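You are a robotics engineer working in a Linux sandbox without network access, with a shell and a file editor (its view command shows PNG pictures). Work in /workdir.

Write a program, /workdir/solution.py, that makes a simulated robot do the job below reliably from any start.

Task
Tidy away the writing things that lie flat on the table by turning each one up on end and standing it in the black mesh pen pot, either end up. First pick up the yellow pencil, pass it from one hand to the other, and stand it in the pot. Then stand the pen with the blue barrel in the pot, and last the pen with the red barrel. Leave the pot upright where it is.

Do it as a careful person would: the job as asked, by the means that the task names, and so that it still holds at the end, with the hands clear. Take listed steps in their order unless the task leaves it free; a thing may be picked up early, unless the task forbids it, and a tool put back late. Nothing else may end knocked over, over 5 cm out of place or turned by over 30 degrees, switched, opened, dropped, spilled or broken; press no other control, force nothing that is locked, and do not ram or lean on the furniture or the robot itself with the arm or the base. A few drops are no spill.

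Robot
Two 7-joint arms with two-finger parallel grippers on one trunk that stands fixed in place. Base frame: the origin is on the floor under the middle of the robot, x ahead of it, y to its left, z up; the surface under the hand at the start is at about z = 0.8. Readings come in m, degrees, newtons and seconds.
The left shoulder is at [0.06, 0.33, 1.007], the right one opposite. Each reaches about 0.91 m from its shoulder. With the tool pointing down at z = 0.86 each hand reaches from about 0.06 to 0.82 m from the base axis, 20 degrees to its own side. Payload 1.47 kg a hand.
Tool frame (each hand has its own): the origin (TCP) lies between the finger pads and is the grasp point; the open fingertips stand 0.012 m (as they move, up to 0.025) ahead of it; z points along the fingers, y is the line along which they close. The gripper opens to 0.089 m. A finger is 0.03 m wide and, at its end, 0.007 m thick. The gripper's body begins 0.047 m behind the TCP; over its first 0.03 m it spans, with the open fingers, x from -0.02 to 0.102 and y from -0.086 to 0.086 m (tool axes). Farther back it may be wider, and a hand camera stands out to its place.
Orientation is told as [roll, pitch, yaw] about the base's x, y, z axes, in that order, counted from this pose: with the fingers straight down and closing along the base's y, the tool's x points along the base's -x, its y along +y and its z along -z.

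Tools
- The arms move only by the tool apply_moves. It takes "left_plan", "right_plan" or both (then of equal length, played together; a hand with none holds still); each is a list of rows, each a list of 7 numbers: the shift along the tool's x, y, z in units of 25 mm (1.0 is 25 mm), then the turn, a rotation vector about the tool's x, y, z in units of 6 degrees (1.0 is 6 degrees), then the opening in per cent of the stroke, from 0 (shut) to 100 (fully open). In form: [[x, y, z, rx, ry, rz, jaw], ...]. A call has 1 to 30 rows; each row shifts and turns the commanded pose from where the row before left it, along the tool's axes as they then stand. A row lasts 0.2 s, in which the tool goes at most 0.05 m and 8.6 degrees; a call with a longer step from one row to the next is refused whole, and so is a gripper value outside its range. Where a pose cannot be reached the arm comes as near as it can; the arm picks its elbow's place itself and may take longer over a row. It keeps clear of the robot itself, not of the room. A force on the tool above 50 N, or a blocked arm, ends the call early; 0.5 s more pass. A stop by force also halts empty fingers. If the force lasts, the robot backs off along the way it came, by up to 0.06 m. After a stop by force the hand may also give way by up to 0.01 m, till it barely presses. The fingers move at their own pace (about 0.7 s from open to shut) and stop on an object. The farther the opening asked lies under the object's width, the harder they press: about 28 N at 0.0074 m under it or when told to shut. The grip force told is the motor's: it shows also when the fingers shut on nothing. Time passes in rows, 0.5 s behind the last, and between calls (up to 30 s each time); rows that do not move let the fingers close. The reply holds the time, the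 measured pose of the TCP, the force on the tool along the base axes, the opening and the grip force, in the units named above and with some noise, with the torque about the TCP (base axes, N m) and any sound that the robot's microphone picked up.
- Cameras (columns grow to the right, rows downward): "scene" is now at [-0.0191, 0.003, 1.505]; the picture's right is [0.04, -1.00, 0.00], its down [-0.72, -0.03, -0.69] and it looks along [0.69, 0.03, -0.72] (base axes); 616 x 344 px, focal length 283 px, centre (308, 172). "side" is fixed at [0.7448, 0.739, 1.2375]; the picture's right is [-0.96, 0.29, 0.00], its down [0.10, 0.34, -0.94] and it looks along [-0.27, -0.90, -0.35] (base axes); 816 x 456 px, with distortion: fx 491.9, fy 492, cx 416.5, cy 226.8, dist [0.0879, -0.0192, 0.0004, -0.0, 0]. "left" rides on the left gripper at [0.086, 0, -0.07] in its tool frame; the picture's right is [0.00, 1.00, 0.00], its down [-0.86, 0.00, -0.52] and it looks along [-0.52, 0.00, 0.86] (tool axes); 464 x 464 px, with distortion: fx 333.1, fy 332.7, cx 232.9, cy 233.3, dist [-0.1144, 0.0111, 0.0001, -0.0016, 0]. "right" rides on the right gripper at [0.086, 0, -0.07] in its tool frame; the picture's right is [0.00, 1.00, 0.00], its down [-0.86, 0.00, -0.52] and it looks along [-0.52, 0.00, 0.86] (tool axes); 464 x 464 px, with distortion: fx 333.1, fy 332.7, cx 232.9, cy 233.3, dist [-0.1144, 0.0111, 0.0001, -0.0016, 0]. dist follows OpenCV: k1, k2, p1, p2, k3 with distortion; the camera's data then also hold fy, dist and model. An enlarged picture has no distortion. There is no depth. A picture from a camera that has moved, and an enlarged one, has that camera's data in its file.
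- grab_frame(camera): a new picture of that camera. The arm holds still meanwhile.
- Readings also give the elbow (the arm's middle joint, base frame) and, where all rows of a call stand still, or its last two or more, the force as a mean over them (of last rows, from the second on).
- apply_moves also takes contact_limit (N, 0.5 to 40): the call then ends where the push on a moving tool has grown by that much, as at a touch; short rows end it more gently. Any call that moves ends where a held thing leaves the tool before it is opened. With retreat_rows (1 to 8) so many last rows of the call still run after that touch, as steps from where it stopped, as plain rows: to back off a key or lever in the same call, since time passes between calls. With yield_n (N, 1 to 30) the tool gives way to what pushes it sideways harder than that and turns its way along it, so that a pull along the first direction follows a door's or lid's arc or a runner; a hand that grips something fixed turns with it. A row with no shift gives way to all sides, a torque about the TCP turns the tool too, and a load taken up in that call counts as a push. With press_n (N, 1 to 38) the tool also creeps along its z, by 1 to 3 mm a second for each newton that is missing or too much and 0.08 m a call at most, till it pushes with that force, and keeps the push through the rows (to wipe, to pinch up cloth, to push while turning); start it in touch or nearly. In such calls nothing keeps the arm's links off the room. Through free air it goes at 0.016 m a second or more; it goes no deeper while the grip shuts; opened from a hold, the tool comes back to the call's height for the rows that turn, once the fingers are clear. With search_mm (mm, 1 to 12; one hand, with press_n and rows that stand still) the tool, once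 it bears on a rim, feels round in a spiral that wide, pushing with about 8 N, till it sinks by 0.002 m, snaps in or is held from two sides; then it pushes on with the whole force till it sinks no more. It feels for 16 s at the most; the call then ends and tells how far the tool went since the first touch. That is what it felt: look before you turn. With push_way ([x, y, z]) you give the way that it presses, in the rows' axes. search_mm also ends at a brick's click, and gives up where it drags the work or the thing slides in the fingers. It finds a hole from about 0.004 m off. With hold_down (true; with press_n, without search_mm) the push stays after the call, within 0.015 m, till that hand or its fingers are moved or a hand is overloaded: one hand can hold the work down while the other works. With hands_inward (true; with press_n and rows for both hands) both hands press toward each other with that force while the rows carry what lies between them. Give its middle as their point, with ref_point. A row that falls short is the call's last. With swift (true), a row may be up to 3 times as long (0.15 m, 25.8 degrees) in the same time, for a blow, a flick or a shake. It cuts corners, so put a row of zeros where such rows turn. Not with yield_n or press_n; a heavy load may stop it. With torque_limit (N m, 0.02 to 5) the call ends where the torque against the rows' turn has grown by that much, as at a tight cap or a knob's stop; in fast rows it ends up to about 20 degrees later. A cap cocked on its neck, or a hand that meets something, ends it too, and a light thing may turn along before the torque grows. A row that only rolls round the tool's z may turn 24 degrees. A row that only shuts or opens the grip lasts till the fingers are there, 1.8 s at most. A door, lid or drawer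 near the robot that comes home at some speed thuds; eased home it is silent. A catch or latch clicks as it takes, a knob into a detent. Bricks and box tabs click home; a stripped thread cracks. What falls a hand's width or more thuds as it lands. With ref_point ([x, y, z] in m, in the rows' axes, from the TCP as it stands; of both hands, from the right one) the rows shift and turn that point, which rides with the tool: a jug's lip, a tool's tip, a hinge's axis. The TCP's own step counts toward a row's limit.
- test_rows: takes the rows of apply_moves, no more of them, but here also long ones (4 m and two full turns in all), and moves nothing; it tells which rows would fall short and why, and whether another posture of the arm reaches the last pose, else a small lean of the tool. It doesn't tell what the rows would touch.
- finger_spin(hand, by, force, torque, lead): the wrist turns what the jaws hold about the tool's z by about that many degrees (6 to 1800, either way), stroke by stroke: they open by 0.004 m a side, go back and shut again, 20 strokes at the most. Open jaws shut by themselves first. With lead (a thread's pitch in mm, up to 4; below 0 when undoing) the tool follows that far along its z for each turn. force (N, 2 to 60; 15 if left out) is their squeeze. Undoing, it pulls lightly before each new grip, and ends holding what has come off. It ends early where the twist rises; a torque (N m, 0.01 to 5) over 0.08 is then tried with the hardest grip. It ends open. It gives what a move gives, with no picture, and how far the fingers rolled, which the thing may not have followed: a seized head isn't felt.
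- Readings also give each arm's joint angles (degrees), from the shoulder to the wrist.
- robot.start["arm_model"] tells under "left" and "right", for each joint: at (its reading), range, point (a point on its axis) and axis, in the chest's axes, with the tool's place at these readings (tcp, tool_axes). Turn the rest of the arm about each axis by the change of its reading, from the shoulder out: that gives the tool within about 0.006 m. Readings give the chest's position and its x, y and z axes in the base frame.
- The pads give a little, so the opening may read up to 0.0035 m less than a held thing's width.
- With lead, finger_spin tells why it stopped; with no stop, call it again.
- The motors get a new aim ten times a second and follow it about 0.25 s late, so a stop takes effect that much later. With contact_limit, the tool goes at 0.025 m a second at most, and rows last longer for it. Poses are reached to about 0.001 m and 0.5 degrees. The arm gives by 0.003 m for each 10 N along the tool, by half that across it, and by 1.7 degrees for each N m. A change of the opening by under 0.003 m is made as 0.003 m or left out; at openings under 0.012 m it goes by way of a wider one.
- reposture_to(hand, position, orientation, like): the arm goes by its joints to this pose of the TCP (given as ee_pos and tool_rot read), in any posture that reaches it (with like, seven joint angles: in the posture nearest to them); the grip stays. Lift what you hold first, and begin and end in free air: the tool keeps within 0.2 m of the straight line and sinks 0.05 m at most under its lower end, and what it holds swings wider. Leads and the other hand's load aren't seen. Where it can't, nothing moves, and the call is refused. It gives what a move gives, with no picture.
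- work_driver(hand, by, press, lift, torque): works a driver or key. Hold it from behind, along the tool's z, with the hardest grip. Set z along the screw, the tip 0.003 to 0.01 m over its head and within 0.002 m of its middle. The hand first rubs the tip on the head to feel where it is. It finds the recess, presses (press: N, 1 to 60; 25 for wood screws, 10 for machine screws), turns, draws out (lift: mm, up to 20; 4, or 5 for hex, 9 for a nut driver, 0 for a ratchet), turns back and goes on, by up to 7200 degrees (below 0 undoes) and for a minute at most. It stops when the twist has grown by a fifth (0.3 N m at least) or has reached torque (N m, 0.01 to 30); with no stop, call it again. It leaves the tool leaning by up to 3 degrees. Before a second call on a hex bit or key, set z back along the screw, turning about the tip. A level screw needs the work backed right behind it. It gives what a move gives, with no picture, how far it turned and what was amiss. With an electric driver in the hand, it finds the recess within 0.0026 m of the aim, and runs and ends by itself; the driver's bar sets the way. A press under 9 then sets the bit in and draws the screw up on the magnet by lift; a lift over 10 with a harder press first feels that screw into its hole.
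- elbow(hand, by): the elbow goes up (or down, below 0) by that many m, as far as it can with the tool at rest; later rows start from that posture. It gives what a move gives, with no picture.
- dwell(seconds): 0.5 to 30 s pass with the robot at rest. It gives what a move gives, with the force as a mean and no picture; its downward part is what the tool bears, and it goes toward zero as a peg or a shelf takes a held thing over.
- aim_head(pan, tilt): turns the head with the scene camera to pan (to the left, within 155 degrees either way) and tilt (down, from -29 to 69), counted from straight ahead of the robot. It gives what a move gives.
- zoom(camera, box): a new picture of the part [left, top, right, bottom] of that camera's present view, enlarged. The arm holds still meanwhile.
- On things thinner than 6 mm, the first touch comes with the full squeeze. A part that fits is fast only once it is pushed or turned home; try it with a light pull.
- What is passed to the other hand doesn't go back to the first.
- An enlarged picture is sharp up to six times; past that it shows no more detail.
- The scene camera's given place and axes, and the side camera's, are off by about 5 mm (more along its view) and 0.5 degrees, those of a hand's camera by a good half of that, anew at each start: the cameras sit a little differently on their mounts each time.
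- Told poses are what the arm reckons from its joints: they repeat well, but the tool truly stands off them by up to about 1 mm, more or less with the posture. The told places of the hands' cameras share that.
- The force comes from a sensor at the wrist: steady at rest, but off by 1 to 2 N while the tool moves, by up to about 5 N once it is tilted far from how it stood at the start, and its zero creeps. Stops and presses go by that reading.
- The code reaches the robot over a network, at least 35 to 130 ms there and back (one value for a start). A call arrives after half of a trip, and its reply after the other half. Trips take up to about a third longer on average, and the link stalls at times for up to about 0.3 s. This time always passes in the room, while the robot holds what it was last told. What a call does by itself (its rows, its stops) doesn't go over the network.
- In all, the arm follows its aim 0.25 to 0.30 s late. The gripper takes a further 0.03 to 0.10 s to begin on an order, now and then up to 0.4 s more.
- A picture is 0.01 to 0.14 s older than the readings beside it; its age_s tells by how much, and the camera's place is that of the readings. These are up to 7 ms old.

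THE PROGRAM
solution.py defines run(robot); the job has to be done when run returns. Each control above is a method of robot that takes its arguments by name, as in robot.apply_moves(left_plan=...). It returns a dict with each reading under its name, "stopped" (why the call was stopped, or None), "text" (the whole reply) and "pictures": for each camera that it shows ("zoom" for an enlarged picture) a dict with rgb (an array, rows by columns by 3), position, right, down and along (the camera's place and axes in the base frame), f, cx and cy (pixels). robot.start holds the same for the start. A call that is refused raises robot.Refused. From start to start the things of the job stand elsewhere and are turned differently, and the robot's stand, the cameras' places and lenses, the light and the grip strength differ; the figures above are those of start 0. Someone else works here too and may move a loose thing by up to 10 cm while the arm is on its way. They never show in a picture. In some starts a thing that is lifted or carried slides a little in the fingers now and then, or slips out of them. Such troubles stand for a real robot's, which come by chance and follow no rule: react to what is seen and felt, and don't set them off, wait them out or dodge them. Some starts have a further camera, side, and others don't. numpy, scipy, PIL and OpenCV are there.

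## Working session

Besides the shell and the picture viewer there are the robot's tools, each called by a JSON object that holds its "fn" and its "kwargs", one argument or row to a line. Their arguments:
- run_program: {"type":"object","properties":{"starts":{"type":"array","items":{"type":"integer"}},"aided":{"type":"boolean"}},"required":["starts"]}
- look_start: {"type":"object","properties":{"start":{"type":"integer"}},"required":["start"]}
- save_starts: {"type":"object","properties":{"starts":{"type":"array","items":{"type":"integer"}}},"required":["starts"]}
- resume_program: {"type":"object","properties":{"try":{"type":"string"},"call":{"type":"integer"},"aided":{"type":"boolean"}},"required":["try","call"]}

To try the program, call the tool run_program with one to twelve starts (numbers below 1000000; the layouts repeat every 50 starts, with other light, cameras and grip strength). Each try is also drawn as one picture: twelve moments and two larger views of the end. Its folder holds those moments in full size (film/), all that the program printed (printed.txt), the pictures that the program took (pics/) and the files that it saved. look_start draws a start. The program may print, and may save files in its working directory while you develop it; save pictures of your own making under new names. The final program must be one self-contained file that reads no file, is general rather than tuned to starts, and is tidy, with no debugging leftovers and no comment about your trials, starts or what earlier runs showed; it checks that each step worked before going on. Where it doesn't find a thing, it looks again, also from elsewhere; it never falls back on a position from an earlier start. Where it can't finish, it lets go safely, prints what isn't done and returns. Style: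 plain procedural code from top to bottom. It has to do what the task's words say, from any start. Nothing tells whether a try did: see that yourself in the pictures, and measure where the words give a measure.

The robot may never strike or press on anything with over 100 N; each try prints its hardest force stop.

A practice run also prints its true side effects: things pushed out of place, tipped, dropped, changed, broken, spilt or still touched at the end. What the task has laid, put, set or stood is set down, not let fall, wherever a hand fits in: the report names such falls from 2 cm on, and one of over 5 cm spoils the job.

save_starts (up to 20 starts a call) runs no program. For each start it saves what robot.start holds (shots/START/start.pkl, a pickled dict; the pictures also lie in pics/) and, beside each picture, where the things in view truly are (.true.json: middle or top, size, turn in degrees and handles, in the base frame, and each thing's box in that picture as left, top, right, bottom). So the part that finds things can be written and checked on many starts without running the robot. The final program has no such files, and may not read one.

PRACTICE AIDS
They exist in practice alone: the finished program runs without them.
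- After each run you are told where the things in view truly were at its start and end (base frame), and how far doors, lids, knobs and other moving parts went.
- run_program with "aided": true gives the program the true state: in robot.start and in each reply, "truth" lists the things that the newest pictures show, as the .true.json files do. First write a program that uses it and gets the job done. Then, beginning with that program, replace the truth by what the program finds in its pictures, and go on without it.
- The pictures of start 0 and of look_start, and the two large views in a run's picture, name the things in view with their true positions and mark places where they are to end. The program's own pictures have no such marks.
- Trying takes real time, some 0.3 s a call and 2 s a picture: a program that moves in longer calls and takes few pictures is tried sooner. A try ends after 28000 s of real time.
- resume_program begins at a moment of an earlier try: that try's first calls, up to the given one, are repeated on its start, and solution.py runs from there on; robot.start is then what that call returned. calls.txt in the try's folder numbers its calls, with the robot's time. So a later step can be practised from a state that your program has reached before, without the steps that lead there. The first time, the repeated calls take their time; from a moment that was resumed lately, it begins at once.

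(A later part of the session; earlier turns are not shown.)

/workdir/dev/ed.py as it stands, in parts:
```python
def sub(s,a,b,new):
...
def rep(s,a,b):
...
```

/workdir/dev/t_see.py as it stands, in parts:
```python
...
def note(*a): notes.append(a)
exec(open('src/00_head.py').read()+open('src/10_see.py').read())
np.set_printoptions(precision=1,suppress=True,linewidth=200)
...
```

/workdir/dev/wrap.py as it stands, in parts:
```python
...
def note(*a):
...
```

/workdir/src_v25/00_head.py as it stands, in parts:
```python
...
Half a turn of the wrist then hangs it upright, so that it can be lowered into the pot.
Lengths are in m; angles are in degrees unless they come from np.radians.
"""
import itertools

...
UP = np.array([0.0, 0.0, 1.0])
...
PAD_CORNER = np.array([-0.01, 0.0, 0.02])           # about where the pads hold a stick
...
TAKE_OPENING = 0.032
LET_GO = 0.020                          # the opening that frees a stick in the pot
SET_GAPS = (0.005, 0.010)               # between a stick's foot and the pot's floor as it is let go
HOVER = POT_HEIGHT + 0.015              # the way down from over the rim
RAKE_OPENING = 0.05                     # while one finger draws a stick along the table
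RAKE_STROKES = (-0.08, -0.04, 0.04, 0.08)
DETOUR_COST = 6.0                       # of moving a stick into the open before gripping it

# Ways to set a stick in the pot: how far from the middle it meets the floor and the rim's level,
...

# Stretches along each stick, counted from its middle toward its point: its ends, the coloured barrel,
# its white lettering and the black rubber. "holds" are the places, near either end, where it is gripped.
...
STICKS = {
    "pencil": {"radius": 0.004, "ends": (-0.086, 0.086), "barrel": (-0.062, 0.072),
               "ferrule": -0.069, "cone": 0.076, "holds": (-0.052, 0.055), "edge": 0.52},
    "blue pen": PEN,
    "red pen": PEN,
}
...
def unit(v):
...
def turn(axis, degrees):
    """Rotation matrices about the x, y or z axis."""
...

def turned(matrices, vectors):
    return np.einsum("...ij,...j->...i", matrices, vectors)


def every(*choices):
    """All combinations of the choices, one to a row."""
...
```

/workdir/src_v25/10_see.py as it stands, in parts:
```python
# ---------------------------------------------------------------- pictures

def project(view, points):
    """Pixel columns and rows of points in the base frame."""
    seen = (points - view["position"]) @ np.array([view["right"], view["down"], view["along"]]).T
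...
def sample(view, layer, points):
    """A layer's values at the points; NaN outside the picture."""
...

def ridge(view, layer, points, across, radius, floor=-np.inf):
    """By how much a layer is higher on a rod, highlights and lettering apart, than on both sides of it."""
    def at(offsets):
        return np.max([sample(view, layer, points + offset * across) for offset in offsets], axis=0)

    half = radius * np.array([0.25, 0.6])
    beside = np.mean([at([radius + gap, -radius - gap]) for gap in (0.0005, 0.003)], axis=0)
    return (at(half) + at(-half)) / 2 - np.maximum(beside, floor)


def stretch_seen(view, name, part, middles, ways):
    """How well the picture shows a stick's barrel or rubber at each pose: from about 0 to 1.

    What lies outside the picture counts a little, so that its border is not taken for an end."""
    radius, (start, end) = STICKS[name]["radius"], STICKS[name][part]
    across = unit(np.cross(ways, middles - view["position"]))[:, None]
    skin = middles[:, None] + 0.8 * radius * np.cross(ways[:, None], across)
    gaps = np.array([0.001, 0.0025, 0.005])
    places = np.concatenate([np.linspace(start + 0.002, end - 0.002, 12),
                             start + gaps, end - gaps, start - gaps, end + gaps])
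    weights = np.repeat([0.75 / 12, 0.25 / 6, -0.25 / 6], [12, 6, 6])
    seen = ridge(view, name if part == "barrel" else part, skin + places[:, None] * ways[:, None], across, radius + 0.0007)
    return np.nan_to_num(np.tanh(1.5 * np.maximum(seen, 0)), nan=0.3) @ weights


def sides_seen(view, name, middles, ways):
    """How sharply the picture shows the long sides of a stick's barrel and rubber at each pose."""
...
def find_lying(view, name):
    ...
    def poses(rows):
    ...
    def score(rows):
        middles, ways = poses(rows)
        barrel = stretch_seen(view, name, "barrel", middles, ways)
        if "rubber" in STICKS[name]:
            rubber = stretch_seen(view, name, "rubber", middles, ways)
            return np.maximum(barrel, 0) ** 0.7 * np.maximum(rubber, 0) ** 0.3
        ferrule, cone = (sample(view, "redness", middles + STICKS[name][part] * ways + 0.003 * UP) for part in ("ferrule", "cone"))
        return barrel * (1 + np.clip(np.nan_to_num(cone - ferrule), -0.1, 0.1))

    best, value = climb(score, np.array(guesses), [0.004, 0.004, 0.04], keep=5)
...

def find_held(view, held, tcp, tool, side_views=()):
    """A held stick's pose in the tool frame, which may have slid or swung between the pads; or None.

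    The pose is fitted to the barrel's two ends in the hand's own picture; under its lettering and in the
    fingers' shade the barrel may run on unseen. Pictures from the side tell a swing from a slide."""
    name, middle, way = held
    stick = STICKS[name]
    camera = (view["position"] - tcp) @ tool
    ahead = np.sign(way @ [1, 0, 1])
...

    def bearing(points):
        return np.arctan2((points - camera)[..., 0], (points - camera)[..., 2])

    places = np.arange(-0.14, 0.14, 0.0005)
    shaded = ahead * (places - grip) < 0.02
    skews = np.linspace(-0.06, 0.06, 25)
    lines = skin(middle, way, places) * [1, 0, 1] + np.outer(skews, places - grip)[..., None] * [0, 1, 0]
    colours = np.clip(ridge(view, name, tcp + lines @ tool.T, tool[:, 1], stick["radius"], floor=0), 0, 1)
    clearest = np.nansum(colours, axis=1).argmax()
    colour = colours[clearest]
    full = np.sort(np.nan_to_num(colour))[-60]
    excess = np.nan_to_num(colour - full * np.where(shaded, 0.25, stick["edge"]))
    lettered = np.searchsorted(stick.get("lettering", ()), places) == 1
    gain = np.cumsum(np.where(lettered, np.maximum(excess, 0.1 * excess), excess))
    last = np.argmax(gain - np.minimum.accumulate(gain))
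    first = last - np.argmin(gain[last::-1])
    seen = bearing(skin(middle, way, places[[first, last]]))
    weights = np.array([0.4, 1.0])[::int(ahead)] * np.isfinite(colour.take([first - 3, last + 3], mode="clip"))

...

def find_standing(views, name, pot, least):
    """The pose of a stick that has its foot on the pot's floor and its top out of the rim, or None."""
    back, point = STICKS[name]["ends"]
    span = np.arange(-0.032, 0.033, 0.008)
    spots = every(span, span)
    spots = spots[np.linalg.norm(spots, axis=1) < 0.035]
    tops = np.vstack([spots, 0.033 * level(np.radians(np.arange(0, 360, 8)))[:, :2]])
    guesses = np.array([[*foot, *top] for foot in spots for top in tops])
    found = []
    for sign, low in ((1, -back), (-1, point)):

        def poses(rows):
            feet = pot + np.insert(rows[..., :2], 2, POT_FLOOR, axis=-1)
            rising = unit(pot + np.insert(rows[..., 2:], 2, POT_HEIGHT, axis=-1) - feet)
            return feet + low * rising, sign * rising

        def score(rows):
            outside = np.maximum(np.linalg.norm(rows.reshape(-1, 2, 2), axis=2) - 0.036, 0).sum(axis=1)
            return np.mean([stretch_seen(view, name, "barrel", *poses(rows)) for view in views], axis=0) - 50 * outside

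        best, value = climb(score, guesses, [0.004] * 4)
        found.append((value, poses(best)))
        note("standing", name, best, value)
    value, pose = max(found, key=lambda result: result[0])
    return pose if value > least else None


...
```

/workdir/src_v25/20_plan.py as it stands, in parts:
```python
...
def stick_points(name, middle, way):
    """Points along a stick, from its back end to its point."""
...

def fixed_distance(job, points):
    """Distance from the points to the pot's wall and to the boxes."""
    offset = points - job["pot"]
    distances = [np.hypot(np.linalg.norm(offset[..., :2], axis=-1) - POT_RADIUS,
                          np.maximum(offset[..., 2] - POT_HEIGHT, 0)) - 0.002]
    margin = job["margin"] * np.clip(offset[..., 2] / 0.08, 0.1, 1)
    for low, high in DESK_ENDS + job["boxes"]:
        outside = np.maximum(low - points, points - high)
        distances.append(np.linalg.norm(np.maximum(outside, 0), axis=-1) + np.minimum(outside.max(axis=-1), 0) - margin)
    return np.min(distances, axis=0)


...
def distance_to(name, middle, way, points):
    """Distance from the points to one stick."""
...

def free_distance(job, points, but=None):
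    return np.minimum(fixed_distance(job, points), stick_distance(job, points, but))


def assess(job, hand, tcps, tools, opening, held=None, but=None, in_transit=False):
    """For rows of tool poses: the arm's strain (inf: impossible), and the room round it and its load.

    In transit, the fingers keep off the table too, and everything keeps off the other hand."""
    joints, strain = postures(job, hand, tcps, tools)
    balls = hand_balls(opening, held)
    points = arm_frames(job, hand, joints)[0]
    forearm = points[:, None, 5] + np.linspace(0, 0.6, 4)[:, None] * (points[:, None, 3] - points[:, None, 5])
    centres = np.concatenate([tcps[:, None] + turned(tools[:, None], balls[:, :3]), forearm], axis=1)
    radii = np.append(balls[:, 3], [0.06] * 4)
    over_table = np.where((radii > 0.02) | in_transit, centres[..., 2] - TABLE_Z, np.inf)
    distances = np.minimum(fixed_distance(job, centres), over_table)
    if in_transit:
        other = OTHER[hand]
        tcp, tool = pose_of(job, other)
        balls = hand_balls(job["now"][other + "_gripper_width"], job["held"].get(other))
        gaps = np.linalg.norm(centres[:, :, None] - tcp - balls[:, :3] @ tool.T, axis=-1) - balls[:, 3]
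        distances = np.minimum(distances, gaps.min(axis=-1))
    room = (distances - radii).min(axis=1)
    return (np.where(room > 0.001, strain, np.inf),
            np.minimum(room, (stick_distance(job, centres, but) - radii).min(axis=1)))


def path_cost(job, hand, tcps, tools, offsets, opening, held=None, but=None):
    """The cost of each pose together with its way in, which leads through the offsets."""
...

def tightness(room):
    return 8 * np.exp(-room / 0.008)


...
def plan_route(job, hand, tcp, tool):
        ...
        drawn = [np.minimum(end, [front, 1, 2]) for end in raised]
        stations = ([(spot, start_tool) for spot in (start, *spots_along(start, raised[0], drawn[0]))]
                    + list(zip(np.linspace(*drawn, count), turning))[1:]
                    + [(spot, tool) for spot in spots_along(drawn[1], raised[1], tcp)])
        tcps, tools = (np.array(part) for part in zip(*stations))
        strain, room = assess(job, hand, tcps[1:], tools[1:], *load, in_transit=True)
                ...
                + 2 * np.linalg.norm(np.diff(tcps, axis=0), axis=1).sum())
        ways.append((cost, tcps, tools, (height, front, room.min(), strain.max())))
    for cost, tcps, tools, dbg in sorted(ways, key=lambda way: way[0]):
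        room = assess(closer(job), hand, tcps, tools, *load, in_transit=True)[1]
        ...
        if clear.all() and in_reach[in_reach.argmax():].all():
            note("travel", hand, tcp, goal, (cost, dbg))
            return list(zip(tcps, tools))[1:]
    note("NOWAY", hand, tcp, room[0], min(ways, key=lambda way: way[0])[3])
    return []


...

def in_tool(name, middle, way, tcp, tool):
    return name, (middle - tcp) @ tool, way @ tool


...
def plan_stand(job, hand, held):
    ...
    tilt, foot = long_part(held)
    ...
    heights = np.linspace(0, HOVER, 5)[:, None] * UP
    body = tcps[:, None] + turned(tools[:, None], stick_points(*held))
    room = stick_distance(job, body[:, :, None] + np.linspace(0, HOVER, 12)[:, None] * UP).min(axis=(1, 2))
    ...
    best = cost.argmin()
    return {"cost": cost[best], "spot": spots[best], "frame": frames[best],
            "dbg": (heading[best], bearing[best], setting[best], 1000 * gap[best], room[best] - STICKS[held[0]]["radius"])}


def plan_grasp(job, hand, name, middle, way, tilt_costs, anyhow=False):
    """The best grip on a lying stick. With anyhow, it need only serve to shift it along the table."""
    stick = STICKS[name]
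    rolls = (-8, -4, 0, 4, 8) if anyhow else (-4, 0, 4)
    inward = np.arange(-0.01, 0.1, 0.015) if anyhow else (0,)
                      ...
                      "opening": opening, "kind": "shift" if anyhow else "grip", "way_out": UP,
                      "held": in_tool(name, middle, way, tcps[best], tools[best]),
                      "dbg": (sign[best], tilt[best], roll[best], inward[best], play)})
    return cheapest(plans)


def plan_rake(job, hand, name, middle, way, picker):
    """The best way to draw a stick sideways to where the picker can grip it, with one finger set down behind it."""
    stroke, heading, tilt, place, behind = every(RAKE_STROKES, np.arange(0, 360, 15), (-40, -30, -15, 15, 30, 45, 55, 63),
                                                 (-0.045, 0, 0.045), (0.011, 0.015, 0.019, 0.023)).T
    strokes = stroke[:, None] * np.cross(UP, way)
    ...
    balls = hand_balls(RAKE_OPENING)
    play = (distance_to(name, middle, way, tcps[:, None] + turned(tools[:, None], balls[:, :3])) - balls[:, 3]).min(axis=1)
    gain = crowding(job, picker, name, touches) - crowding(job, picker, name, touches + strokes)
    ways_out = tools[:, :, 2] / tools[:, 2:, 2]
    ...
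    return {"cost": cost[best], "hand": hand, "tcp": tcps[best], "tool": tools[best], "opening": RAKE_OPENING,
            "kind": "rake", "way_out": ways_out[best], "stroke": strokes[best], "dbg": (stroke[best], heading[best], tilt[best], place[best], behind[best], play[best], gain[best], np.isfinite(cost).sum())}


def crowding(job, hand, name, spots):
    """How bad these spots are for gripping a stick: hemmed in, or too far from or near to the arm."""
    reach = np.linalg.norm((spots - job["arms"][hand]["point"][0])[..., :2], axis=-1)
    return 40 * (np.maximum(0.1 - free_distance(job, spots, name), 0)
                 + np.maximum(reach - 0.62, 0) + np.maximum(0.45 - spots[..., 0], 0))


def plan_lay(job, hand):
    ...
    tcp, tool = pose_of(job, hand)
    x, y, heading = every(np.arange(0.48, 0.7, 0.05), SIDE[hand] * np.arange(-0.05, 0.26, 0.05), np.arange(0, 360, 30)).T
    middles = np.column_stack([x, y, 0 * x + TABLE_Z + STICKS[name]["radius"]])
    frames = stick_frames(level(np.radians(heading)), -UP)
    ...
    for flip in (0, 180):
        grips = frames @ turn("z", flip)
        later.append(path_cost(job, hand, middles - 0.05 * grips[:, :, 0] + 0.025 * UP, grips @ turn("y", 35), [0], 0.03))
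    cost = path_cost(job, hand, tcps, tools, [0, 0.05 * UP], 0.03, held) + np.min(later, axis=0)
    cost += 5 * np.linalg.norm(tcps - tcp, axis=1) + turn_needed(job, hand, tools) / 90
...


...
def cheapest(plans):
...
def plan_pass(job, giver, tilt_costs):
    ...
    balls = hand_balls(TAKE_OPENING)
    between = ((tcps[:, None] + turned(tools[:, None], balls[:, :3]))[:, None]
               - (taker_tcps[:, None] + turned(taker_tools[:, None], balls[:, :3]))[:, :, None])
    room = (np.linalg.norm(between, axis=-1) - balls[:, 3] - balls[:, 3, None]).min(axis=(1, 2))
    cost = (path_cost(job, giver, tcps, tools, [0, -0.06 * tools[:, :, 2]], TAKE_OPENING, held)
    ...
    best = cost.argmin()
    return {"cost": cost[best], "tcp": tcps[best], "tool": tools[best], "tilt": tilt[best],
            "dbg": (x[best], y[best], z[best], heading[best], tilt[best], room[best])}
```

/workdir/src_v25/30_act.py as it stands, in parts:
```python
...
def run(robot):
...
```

View /workdir/dev/g.png

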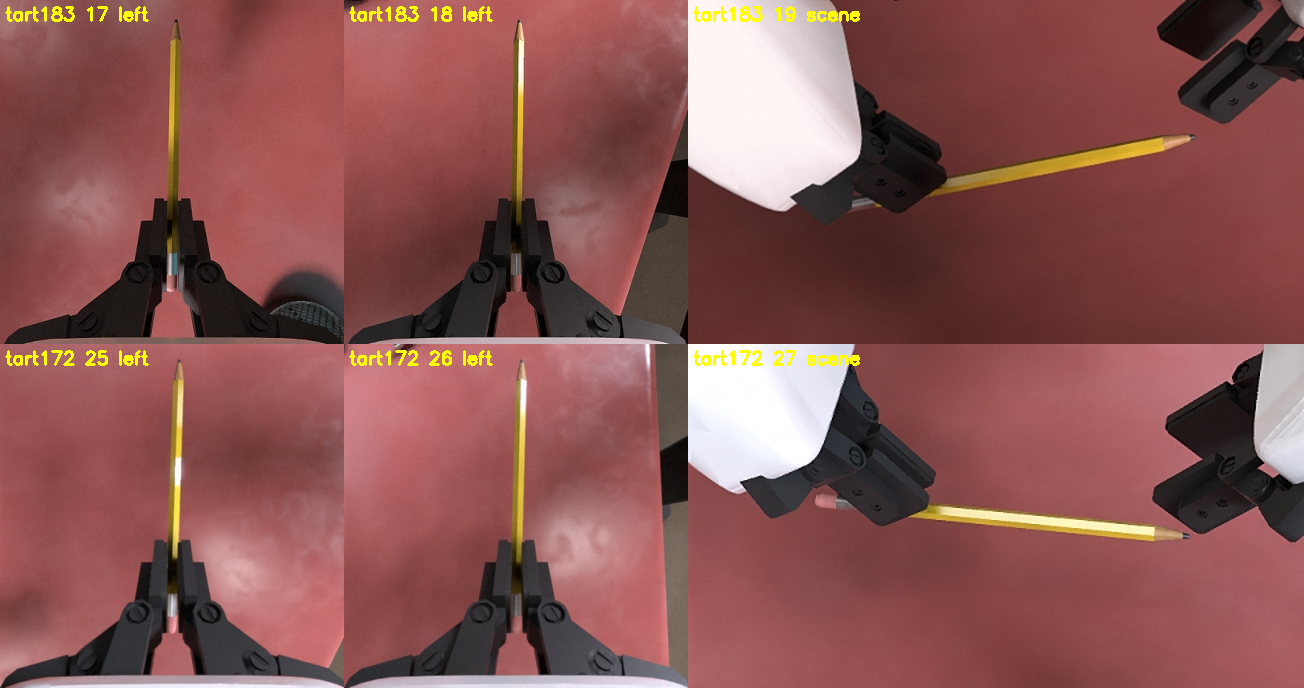

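```bash
cd /workdir && cat dev/lib.py | head -30; cat dev/ed.py; export OMP_NUM_THREADS=1; time python3 dev/t_held2.py 020 021 022 023 024 025
```

```text
import glob, pickle, sys, cv2, numpy as np
np.set_printoptions(precision=4, suppress=True, linewidth=250)
NOTES=[]
def note(*a): NOTES.append(a)
exec(''.join(open(f).read() for f in sorted(glob.glob('/workdir/src/*.py'))))
NM = {'pencil': 'pencil', 'blue pen': 'blue ballpoint pen', 'red pen': 'red ballpoint pen'}
def load(run):
    return pickle.load(open((glob.glob('/workdir/runs/'+run)+glob.glob('/workdir/runs/'+run+'*'))[0]+'/views.pkl','rb'))
def view_of(v):
    pic=dict(v['pic']); pic['rgb']=cv2.imdecode(pic['rgb'],1); view=with_layers(pic)
    if v['cam']=='scene': view['position']=view['position']+v['shift']['scene']
    else: view['position']=view['position']+pose_of(v,v['cam'])[1]@v['shift'][v['cam']]
    return view
def sub(s,a,b,new):
    i=s.index(a); j=s.index(b,i+1) if b else len(s); return s[:i]+new+s[j:]
def rep(s,a,b):
    assert s.count(a)==1,(s.count(a),a); return s.replace(a,b)
pencil 432 none 2 err [ 1.5    2.4   11.327] misfit [0.2   3.5   5.038] full [0.65 0.9  0.99]
blue pen 257 none 0 err [ 2.     3.3   23.188] misfit [0.2   0.8   1.644] full [0.57  0.756 0.94 ]
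red pen 245 none 0 err [2.1  3.36 4.6 ] misfit [0.2 1.6 6.4] full [0.48  0.722 1.   ]
020_start110 61 red pen pick_up 0.78 [  0.5 -40. ] 0.0 0.5 6.4 0.8
020_start110 71 red pen pick_up 0.9 [  0.5 -41. ] 0.0 0.5 6.4 1.2
020_start112 8 pencil pick_up 0.92 [-0.5 11.5] 0.25 0.0 4.9 0.8
020_start112 24 pencil pick_up 0.92 [-0.5 12. ] 0.25 0.0 5.1 1.0
020_start116 21 pencil pass_over 1.0 [ 0.  10.5] 0.0 0.0 4.3 1.5
020_start119 20 pencil pick_up 0.94 [-0.5 11.5] 0.75 0.5 4.6 1.5
020_start119 21 pencil pass_over 1.0 [ 1.  11.5] 0.0 1.0 4.3 1.7
021_start110 8 pencil pick_up 0.95 [ 0.  10.5] 0.0 0.0 4.3 0.8
021_start110 31 blue pen bring_over_pot 1.0 [ 0.  29.5] 0.0 0.0 6.4 1.9
021_start120 47 blue pen bring_over_pot 1.0 [ 0. 28.] 0.0 0.0 6.4 2.0
021_start122 11 pencil pick_up 0.98 [-1. 10.] 0.75 0.0 4.1 1.0
021_start122 12 pencil pass_over 1.0 [ 0.  10.5] 0.0 0.0 4.3 1.2
021_start123 8 pencil pick_up 0.9 [-0.5 11. ] 0.25 0.0 4.7 1.8
021_start123 9 pencil pass_over 0.98 [ 1. 11.] 0.0 1.0 4.1 2.5
021_start124 13 pencil bring_over_pot 1.0 [ 3.  13.5] 0.0 3.0 4.3 2.5
021_start126 12 pencil pick_up 0.97 [ 0. 12.] 0.0 0.0 4.9 0.5
021_start126 17 pencil pass_over 1.0 [ 0. 10.] 0.0 0.0 4.1 1.0
021_start130 32 blue pen bring_over_pot 0.98 [  1.  -11.5] 0.0 -11.5 1.6 22.4
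021_start130 33 blue pen bring_over_pot 0.84 [  1.  -12.5] 0.0 -12.5 1.7 23.3
022_start131 26 pencil bring_over_pot 1.0 [-1.5 12.5] 1.0 0.0 5.3 6.7
022_start135 8 pencil pick_up 0.94 [ 0. 11.] 0.0 0.0 4.5 0.8
022_start135 9 pencil pass_over 0.98 [ 0.5 10.5] 0.0 0.5 4.1 0.3
022_start136 16 pencil bring_over_pot 1.0 [28.5 12. ] -11.75 11.5 0.1 14.8
023_start152 25 pencil pick_up 0.97 [-0.5 10.5] 0.5 0.0 4.4 0.7
023_start154 10 pencil pass_over 0.98 [ 1. 11.] 0.0 1.0 4.1 1.0
023_start155 20 pencil bring_over_pot 1.0 [  0. -15.] -10.25 0.0 0.1 8.6
023_start159 22 pencil bring_over_pot 1.0 [ 1.5 13. ] 0.0 1.5 4.7 1.9
024_start160 14 pencil pick_up 1.0 [-0.5 10.5] 0.25 0.0 4.5 1.7
024_start160 15 pencil pass_over 1.0 [-0.5 10.5] 0.25 0.0 4.5 2.3
024_start166 20 pencil bring_over_pot 1.0 [ -3. -21.] -9.5 -3.5 0.2 7.8
024_start169 8 pencil pick_up 0.94 [ 0. 11.] 0.0 0.0 4.5 1.1
025_start172 20 pencil pick_up 0.99 [  0.5 -26. ] -18.25 0.0 0.1 16.6
025_start172 21 pencil pass_over 1.0 [  1. -53.] 0.0 1.0 16.0 None
025_start176 10 pencil pick_up 0.99 [-0.5 12. ] 0.75 0.5 4.8 2.0
025_start176 11 pencil pass_over 1.0 [ 0. 11.] 0.0 0.0 4.5 1.7
025_start177 26 pencil pick_up 0.89 [-0.5 11.5] 0.75 0.5 4.5 0.8
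025_start181 14 pencil pick_up 0.88 [-54.  -75.5] 0.0 0.0 22.4 None
025_start183 18 pencil pass_over 1.0 [  0.  -27.5] -19.5 -0.5 0.1 16.0
025_start183 28 pencil bring_over_pot 0.68 [ -0.5 -44. ] 0.0 -0.5 6.4 1.9
025_start184 12 pencil bring_over_pot 1.0 [ 15.5 -34.5] -19.0 -1.0 1.6 15.6
real	0m10.531s
user	0m17.121s
sys	0m2.473s
```

```bash
cd /workdir && export OMP_NUM_THREADS=1; python3 dev/views.py 025_start172:20:21 025_start184:12 024_start166:20 023_start155:20 022_start136:16 025_start183:28 021_start130:32
python3 - <<'E'
import sys; sys.path.insert(0,'dev')
from ed import *
s=open('src/10_see.py').read()
s=rep(s,'''def ridge(view, layer, points, across, radius, floor=-np.inf):
    """By how much a layer is higher on a rod, highlights and lettering apart, than on both sides of it."""''','''def ridge(view, layer, points, across, radius, floor=-np.inf):
    """For either half of a rod's width: by how much a layer is higher there than on both sides of the rod."""''')
s=rep(s,"return (at(half) + at(-half)) / 2 - np.maximum(beside, floor)","return np.array([at(half), at(-half)]) - np.maximum(beside, floor)")
s=rep(s,'''    seen = ridge(view, name if part == "barrel" else part, skin + places[:, None] * ways[:, None], across, radius + 0.0007)
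''','''    points = skin + places[:, None] * ways[:, None]
    seen = ridge(view, name if part == "barrel" else part, points, across, radius + 0.0007).mean(axis=0)
''')
s=rep(s,'''    colours = np.clip(ridge(view, name, tcp + lines @ tool.T, tool[:, 1], stick["radius"], floor=0), 0, 1)
    clearest = np.nansum(colours, axis=1).argmax()
    colour = colours[clearest]
''','''    halves = ridge(view, name, tcp + lines @ tool.T, tool[:, 1], stick["radius"], floor=0)
    clearest = np.nansum(np.clip(halves.mean(axis=0), 0, 1), axis=1).argmax()
    colour = np.clip(np.array([1 - WW, WW]) @ np.sort(halves[:, clearest], axis=0), 0, 1)
''')
s+="import os\nWW=float(os.environ.get('WW',0.5))\n"
open('src/10_see.py','w').write(s)
E
for w in 0.7 1.0; do echo == $w; WW=$w python3 dev/t_held2.py 020 021 022 023 024 025 | awk 'NR<=3 || $NF=="None" || $NF>5'; done
```

```text
== 0.7
pencil 432 none 1 err [1.5  2.4  6.47] misfit [0.3   4.1   5.069] full [0.69 0.91 0.99]
blue pen 257 none 0 err [ 2.     3.3   23.188] misfit [0.2 0.6 6.4] full [0.64  0.798 0.96 ]
red pen 245 none 0 err [2.1  3.36 4.6 ] misfit [0.2 1.6 6.4] full [0.56  0.804 1.   ]
021_start130 32 blue pen bring_over_pot 0.99 [  1.  -11.5] 0.0 -11.5 1.6 22.4
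021_start130 33 blue pen bring_over_pot 0.9 [  1.  -12.5] 0.0 -12.5 1.7 23.3
022_start131 25 pencil bring_over_pot 0.95 [-2. 10.] 1.5 0.0 4.2 5.9
022_start131 26 pencil bring_over_pot 1.0 [-2.  12.5] 1.5 0.0 5.3 6.4
022_start136 16 pencil bring_over_pot 1.0 [11. 12.] 0.0 11.0 0.4 11.0
025_start172 20 pencil pick_up 0.99 [  0.5 -25. ] -17.5 0.0 0.1 16.0
025_start172 26 pencil pass_over 1.0 [  0.5 -11. ] -7.5 0.0 0.3 7.2
025_start181 14 pencil pick_up 0.9 [-54.  -75.5] 0.0 0.0 22.4 None
025_start184 12 pencil bring_over_pot 1.0 [ 15.  -19.5] -10.25 0.0 1.7 7.8
== 1.0
pencil 432 none 1 err [1.5  2.4  4.25] misfit [0.4 4.5 5.3] full [0.74 0.92 1.  ]
blue pen 257 none 0 err [ 1.9    3.3   23.388] misfit [0.2  0.48 6.4 ] full [0.72 0.86 1.  ]
red pen 245 none 0 err [2.1   3.3   4.512] misfit [0.2 1.  1.6] full [0.66 0.9  1.  ]
021_start129 46 blue pen bring_over_pot 1.0 [-0.5 32. ] 1.75 30.0 6.6 29.1
021_start130 32 blue pen bring_over_pot 1.0 [  1.  -11.5] 0.0 -11.5 1.6 22.4
021_start130 33 blue pen bring_over_pot 0.97 [  0.5 -12.5] 0.0 -12.5 1.7 23.3
022_start131 24 pencil pick_up 0.94 [-2.  14.5] 1.5 0.0 6.1 6.5
022_start131 25 pencil bring_over_pot 0.95 [-2.  10.5] 1.5 0.0 4.4 5.9
025_start181 14 pencil pick_up 0.94 [-54.  -75.5] 0.0 0.0 22.4 None
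```

View /workdir/dev/g.png

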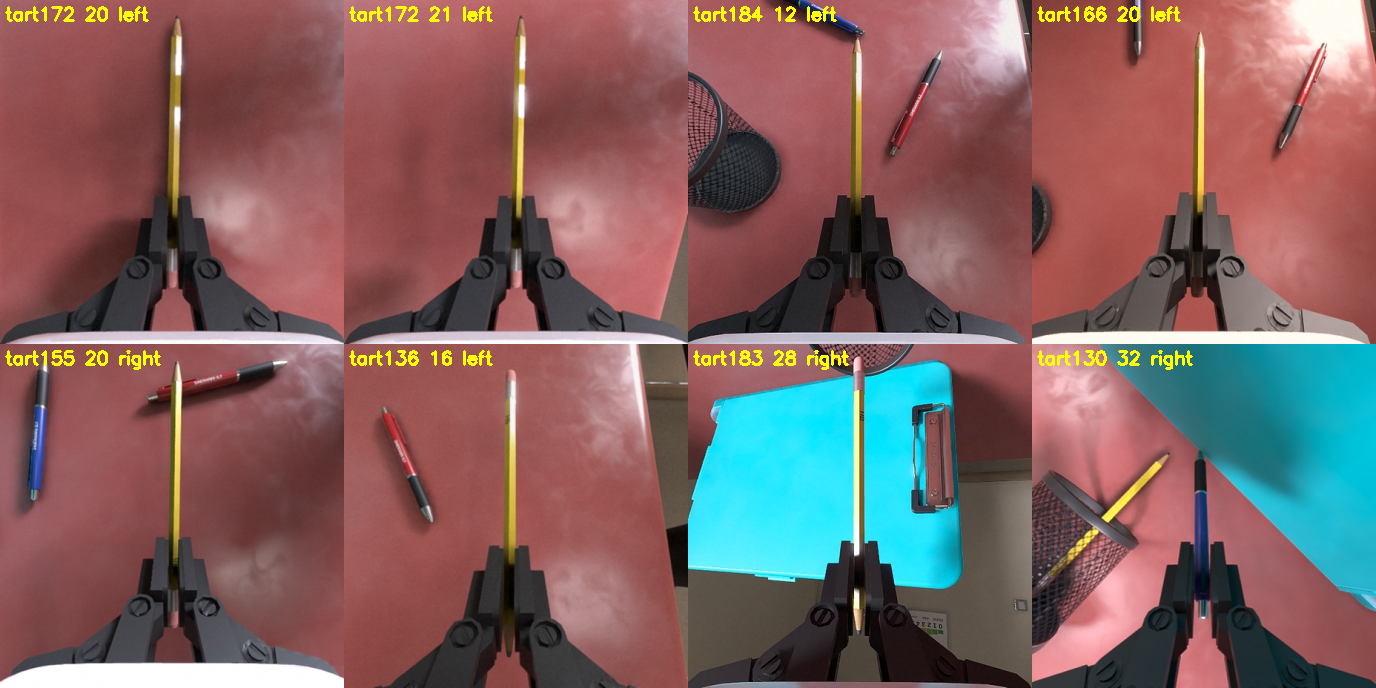

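```bash
cd /workdir && export OMP_NUM_THREADS=1; echo "STICKS['pencil']['edge']=float(os.environ.get('EE',0.52))" >> src/10_see.py
for e in 0.52 0.6 0.68; do echo == $e; EE=$e WW=1 python3 dev/t_held2.py 017 018 019 020 021 022 023 024 025 | awk 'NR<=1 || (/pencil/ && ($NF=="None" || $NF>4.5))'; done
```

```text
== 0.52
pencil 572 none 1 err [1.5  2.5  4.12] misfit [0.4   4.5   5.329] full [0.74 0.92 1.  ]
019_start108 20 pencil bring_over_pot 1.0 [24.5 12. ] -9.0 11.5 0.1 12.3
022_start131 24 pencil pick_up 0.94 [-2.  14.5] 1.5 0.0 6.1 6.5
022_start131 25 pencil bring_over_pot 0.95 [-2.  10.5] 1.5 0.0 4.4 5.9
025_start181 14 pencil pick_up 0.94 [-54.  -75.5] 0.0 0.0 22.4 None
== 0.6
pencil 572 none 1 err [1.5  2.5  4.12] misfit [0.4   4.5   5.329] full [0.74 0.92 1.  ]
019_start108 20 pencil bring_over_pot 1.0 [25.5 12. ] -9.75 11.5 0.2 12.7
022_start131 24 pencil pick_up 0.94 [-2.  14.5] 1.5 0.0 6.1 6.5
022_start131 25 pencil bring_over_pot 0.95 [-2.  10.5] 1.5 0.0 4.4 5.9
025_start181 14 pencil pick_up 0.94 [-54.  -75.5] 0.0 0.0 22.4 None
== 0.68
pencil 572 none 1 err [1.6  2.6  4.85] misfit [0.3   4.49  5.329] full [0.74 0.92 1.  ]
019_start108 20 pencil bring_over_pot 1.0 [27. 12.] -10.75 11.5 0.1 13.2
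022_start131 24 pencil pick_up 0.94 [-2.  14.5] 1.5 0.0 6.1 6.5
022_start131 25 pencil bring_over_pot 0.95 [-2.  10.5] 1.5 0.0 4.4 5.9
022_start136 16 pencil bring_over_pot 1.0 [ 9.  12.5] 0.0 9.0 1.4 9.0
025_start181 14 pencil pick_up 0.94 [-54. -76.] 0.0 0.0 22.4 None
```

```bash
cd /workdir && python3 - <<'E'
import sys; sys.path.insert(0,'dev')
from ed import *

# ---------------- head
s=open('src/00_head.py').read()
s=sub(s,'''Lengths are in m;''','import itertools','''What is known of the room and of the hands is kept in one dict, the job, which run() lays out.
Lengths are in m; angles are in degrees unless they come from np.radians.
"""
''')
s=sub(s,'# Stretches along each stick','PEN = {','''# Places along each stick, counted from its middle toward its point: its ends, the coloured barrel, a pen's
# white lettering and black rubber, the pencil's ferrule and wooden cone, and the "holds" where it is gripped.
# "edge" is the share of its full colour below which the barrel is taken to have ended.
''')
s=rep(s,'''def turned(matrices, vectors):
''','''def turned(matrices, vectors):
    """Each vector multiplied by its matrix."""
''')
s=rep(s,'''

# ---------------------------------------------------------------- pictures
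''','\n') if '------ pictures' in s else s
open('src/00_head.py','w').write(s)

# ---------------- see
s=open('src/10_see.py').read()
s=s[:s.index('import os')].rstrip()+"\n\n\n"
s=rep(s,'''        ferrule, cone = (sample(view, "redness", middles + STICKS[name][part] * ways + 0.003 * UP) for part in ("ferrule", "cone"))
''','''        ferrule, cone = (sample(view, "redness", middles + STICKS[name][part] * ways + 0.003 * UP)
                         for part in ("ferrule", "cone"))
''')
s=sub(s,'def find_held(','def find_standing(','''def upper_skin(name, middles, ways, places):
    """Points along a held stick (tool frame), on the side that faces the hand's camera."""
    facing = 0.8 * STICKS[name]["radius"] * np.sign(ways @ [1, 0, 1])[..., None] * np.cross([0, 1, 0], ways)
    return (middles + facing)[..., None, :] + places[:, None] * ways[..., None, :]


def barrel_in_hand(view, held, tcp, tool):
    """Where the hand's own picture shows the barrel's ends, counted along the stick as it was gripped; or None.

    Also tells which of them lie in the fingers' shade, and how much the stick is skewed between the pads."""
    name, middle, way = held
    stick = STICKS[name]
    places = np.arange(-0.14, 0.14, 0.0005)
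    from_pads = places - (PAD_CORNER - middle) @ way
    shaded = np.sign(way @ [1, 0, 1]) * from_pads < 0.02
    skews = np.linspace(-0.06, 0.06, 25)
    lines = upper_skin(*held, places) * [1, 0, 1] + np.outer(skews, from_pads)[..., None] * [0, 1, 0]
    halves = ridge(view, name, tcp + lines @ tool.T, tool[:, 1], stick["radius"], floor=0)
    clearest = np.nansum(np.clip(halves.mean(axis=0), 0, 1), axis=1).argmax()
    # Glare can whiten a whole flat side of the pencil, so there the better half counts.
    colour = np.clip(halves.max(axis=0) if name == "pencil" else halves.mean(axis=0), 0, 1)[clearest]
    full = np.sort(np.nan_to_num(colour))[-60]
    if full <= 0.2:
        return None

    # The barrel is the stretch that gathers the most colour; under the lettering it runs on unseen.
    excess = np.nan_to_num(colour - full * np.where(shaded, 0.25, stick["edge"]))
    lettered = np.searchsorted(stick.get("lettering", ()), places) == 1
    gain = np.cumsum(np.where(lettered, np.maximum(excess, 0.1 * excess), excess))
    last = np.argmax(gain - np.minimum.accumulate(gain))
    first = last - np.argmin(gain[last::-1])
    return {"ends": places[[first, last]], "shaded": shaded[[first, last]], "skew": skews[clearest],
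            "in view": np.isfinite(colour.take([first - 3, last + 3], mode="clip"))}


def find_held(view, held, tcp, tool, side_views=()):
    """A held stick's pose in the tool frame, which may have slid or swung between the pads; or None.

    The pose is fitted to the barrel's two ends in the hand's own picture; in the fingers' shade
    the barrel may run on unseen. Pictures from the side tell a swing from a slide."""
    barrel = barrel_in_hand(view, held, tcp, tool)
    if barrel is None:
        return None
    name, middle, way = held
    camera = (view["position"] - tcp) @ tool
    ahead = np.sign(way @ [1, 0, 1])
    grip = (PAD_CORNER - middle) @ way

    def bearing(middles, ways, places):
        rays = upper_skin(name, middles, ways, np.array(places)) - camera
        return np.arctan2(rays[..., 0], rays[..., 2])

    swings, slides = np.arange(-30, 30.1, 0.25), np.arange(-0.03, 0.0301, 0.0005)
    swing, slide = every(swings, slides).T
    ways = unit(turn("y", swing) @ (way * [1, 0, 1]) + [0, barrel["skew"], 0])
    middles = (middle + grip * way) * [1, 0, 1] + (slide - grip)[:, None] * ways
    seen = bearing(middle, way, barrel["ends"])
    per_slide = (bearing(middle, way, barrel["ends"] + ahead * 0.001) - seen) / 0.001
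    beyond = (bearing(middles, ways, STICKS[name]["barrel"]) - seen) / per_slide
    weights = np.array([0.4, 1.0])[::int(ahead)] * barrel["in view"]
    misfit = np.abs(np.clip(beyond, np.where(barrel["shaded"], -0.004, -0.016), 0.016)) @ weights
    cost = misfit + 0.25 * np.abs(slide) + 0.0004 * np.abs(swing)

    likely = np.arange(len(swings)) * len(slides) + cost.reshape(len(swings), -1).argmin(axis=1)
    for side_view in side_views:
        sight = unit(tcp - side_view["position"])
        offsets = np.outer(np.linspace(-0.007, 0.007, 29), unit(np.cross(tool @ way, sight)))
        shown = [sides_seen(side_view, name, shifted, ways[likely] @ tool.T)
                 for shifted in tcp + offsets[:, None] + middles[likely] @ tool.T]
        cost[likely] -= 0.3 * max(abs(sight @ tool[:, 1]) - 0.3, 0) ** 2 * np.max(shown, axis=0)
    best = likely[cost[likely].argmin()]
    note("held", name, "full", 1.0, "ends", barrel["ends"] - STICKS[name]["barrel"], "swing", swing[best], "slide", slide[best], "skew", barrel["skew"], "misfit", misfit[best], "cost", cost[best])
    return (name, middles[best], ways[best]) if misfit[best] < 0.008 else None


''')
open('src/10_see.py','w').write(s)

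# ---------------- plan
s=open('src/20_plan.py').read()
s=rep(s,'ways.append((cost, tcps, tools, (height, front, room.min(), strain.max())))','ways.append((cost, tcps, tools))')
s=rep(s,'for cost, tcps, tools, dbg in sorted','for _, tcps, tools in sorted')
s=rep(s,'note("travel", hand, tcp, goal, (cost, dbg))','note("travel", hand, tcp, goal, (_, (tcps[:, 2].max(), 1, room[1:].min(), 0)))')
s=rep(s,'note("NOWAY", hand, tcp, room[0], min(ways, key=lambda way: way[0])[3])','note("NOWAY", hand, tcp, room[0])')
s=sub(s,'''"frame": frames[best],
''','\n\n\ndef plan_grasp','"frame": frames[best]}')
s=sub(s,'''tcps[best], tools[best]),
                      "dbg"''','\n    return cheapest(plans)','tcps[best], tools[best])})')
s=sub(s,''', "dbg": (stroke[best]''','\n\n\ndef crowding','}')
s=sub(s,'''"tilt": tilt[best],
''',None,'"tilt": tilt[best]}\n\n\n')
s=rep(s,'''    stroke, heading, tilt, place, behind = every(RAKE_STROKES, np.arange(0, 360, 15), (-40, -30, -15, 15, 30, 45, 55, 63),
''','''    stroke, heading, tilt, place, behind = every(RAKE_STROKES, np.arange(0, 360, 15), RAKE_TILTS,
''')
s=rep(s,'''    play = (distance_to(name, middle, way, tcps[:, None] + turned(tools[:, None], balls[:, :3])) - balls[:, 3]).min(axis=1)
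''','''    play = (distance_to(name, middle, way, carried(balls[:, :3], tcps, tools)) - balls[:, 3]).min(axis=1)
''')
s=rep(s,'''np.concatenate([tcps[:, None] + turned(tools[:, None], balls[:, :3]), forearm], axis=1)''','''np.concatenate([carried(balls[:, :3], tcps, tools), forearm], axis=1)''')
s=rep(s,'''body = tcps[:, None] + turned(tools[:, None], stick_points(*held))''','''body = carried(stick_points(*held), tcps, tools)''')
s=sub(s,'''    between = ((tcps''','    room = (np.linalg.norm(between','''    between = carried(balls[:, :3], tcps, tools)[:, None] - carried(balls[:, :3], taker_tcps, taker_tools)[:, :, None]
''')
s=rep(s,'''def fixed_distance(job, points):''','''def carried(points, tcps, tools):
    """Where points of the tool frame lie in the base frame, for rows of tool poses."""
    return tcps[:, None] + turned(tools[:, None], points)


def fixed_distance(job, points):''')
s=rep(s,'''SIDE[hand] * np.arange(-0.05, 0.26, 0.05), np.arange(0, 360, 30)).T''','''SIDE[hand] * np.arange(-0.05, 0.26, 0.05),
                          np.arange(0, 360, 30)).T''')
s=sub(s,'''        grips = frames @ turn("z", flip)''','    cost = path_cost(job, hand, tcps, tools, [0, 0.05','''        flipped = frames @ turn("z", flip)
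        at_end = middles - 0.05 * flipped[:, :, 0] + 0.025 * UP
        later.append(path_cost(job, hand, at_end, flipped @ turn("y", 35), [0], LAY_OPENING))
''')
s=rep(s,'[0, 0.05 * UP], 0.03, held)','[0, 0.05 * UP], LAY_OPENING, held)')
s=rep(s,'''def free_distance(job, points, but=None):
''','''def free_distance(job, points, but=None):
    """Distance from the points to the nearest thing on the table."""
''')
s=rep(s,'''def tightness(room):
''','''def tightness(room):
    """The cost of having only so much room."""
''')
s=rep(s,'''def in_tool(name, middle, way, tcp, tool):
''','''def in_tool(name, middle, way, tcp, tool):
    """A stick as a hand at this pose holds it: its name, and its pose in the tool frame."""
''')
open('src/20_plan.py','w').write(s)

s=open('src/00_head.py').read()
s=rep(s,'''RAKE_STROKES = (-0.08, -0.04, 0.04, 0.08)
''','''RAKE_STROKES = (-0.08, -0.04, 0.04, 0.08)
RAKE_TILTS = (-40, -30, -15, 15, 30, 45, 55, 63)
''')
s=rep(s,'''LET_GO = 0.020                          # the opening that frees a stick in the pot
''','''LAY_OPENING = 0.03                      # frees a stick on the table
SET_OPENING = 0.02                      # frees a stick in the pot
''')
open('src/00_head.py','w').write(s)
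E
sed -i 's/\bLET_GO\b/SET_OPENING/g' src/*.py; tail -5 src/00_head.py; head -3 src/10_see.py; OMP_NUM_THREADS=1 python3 dev/t_held2.py 020 021 022 023 024 025 | awk 'NR<=3 || $NF=="None" || $NF>5'
```

```text
            best = near[values.argmax()]
        results.append((best, values.max()))
    return max(results, key=lambda result: result[1])


# ---------------------------------------------------------------- pictures

def project(view, points):
pencil 432 none 1 err [1.5  2.4  4.25] misfit [0.4 4.5 5.3] full [1. 1. 1.]
blue pen 257 none 0 err [ 2.     3.3   23.188] misfit [0.2   0.8   1.644] full [1. 1. 1.]
red pen 245 none 0 err [2.1  3.36 4.6 ] misfit [0.2 1.6 6.4] full [1. 1. 1.]
021_start130 32 blue pen bring_over_pot 1.0 [  1.  -11.5] 0.0 -11.5 1.6 22.4
021_start130 33 blue pen bring_over_pot 1.0 [  1.  -12.5] 0.0 -12.5 1.7 23.3
022_start131 24 pencil pick_up 1.0 [-2.  14.5] 1.5 0.0 6.1 6.5
022_start131 25 pencil bring_over_pot 1.0 [-2.  10.5] 1.5 0.0 4.4 5.9
025_start181 14 pencil pick_up 1.0 [-54.  -75.5] 0.0 0.0 22.4 None
```

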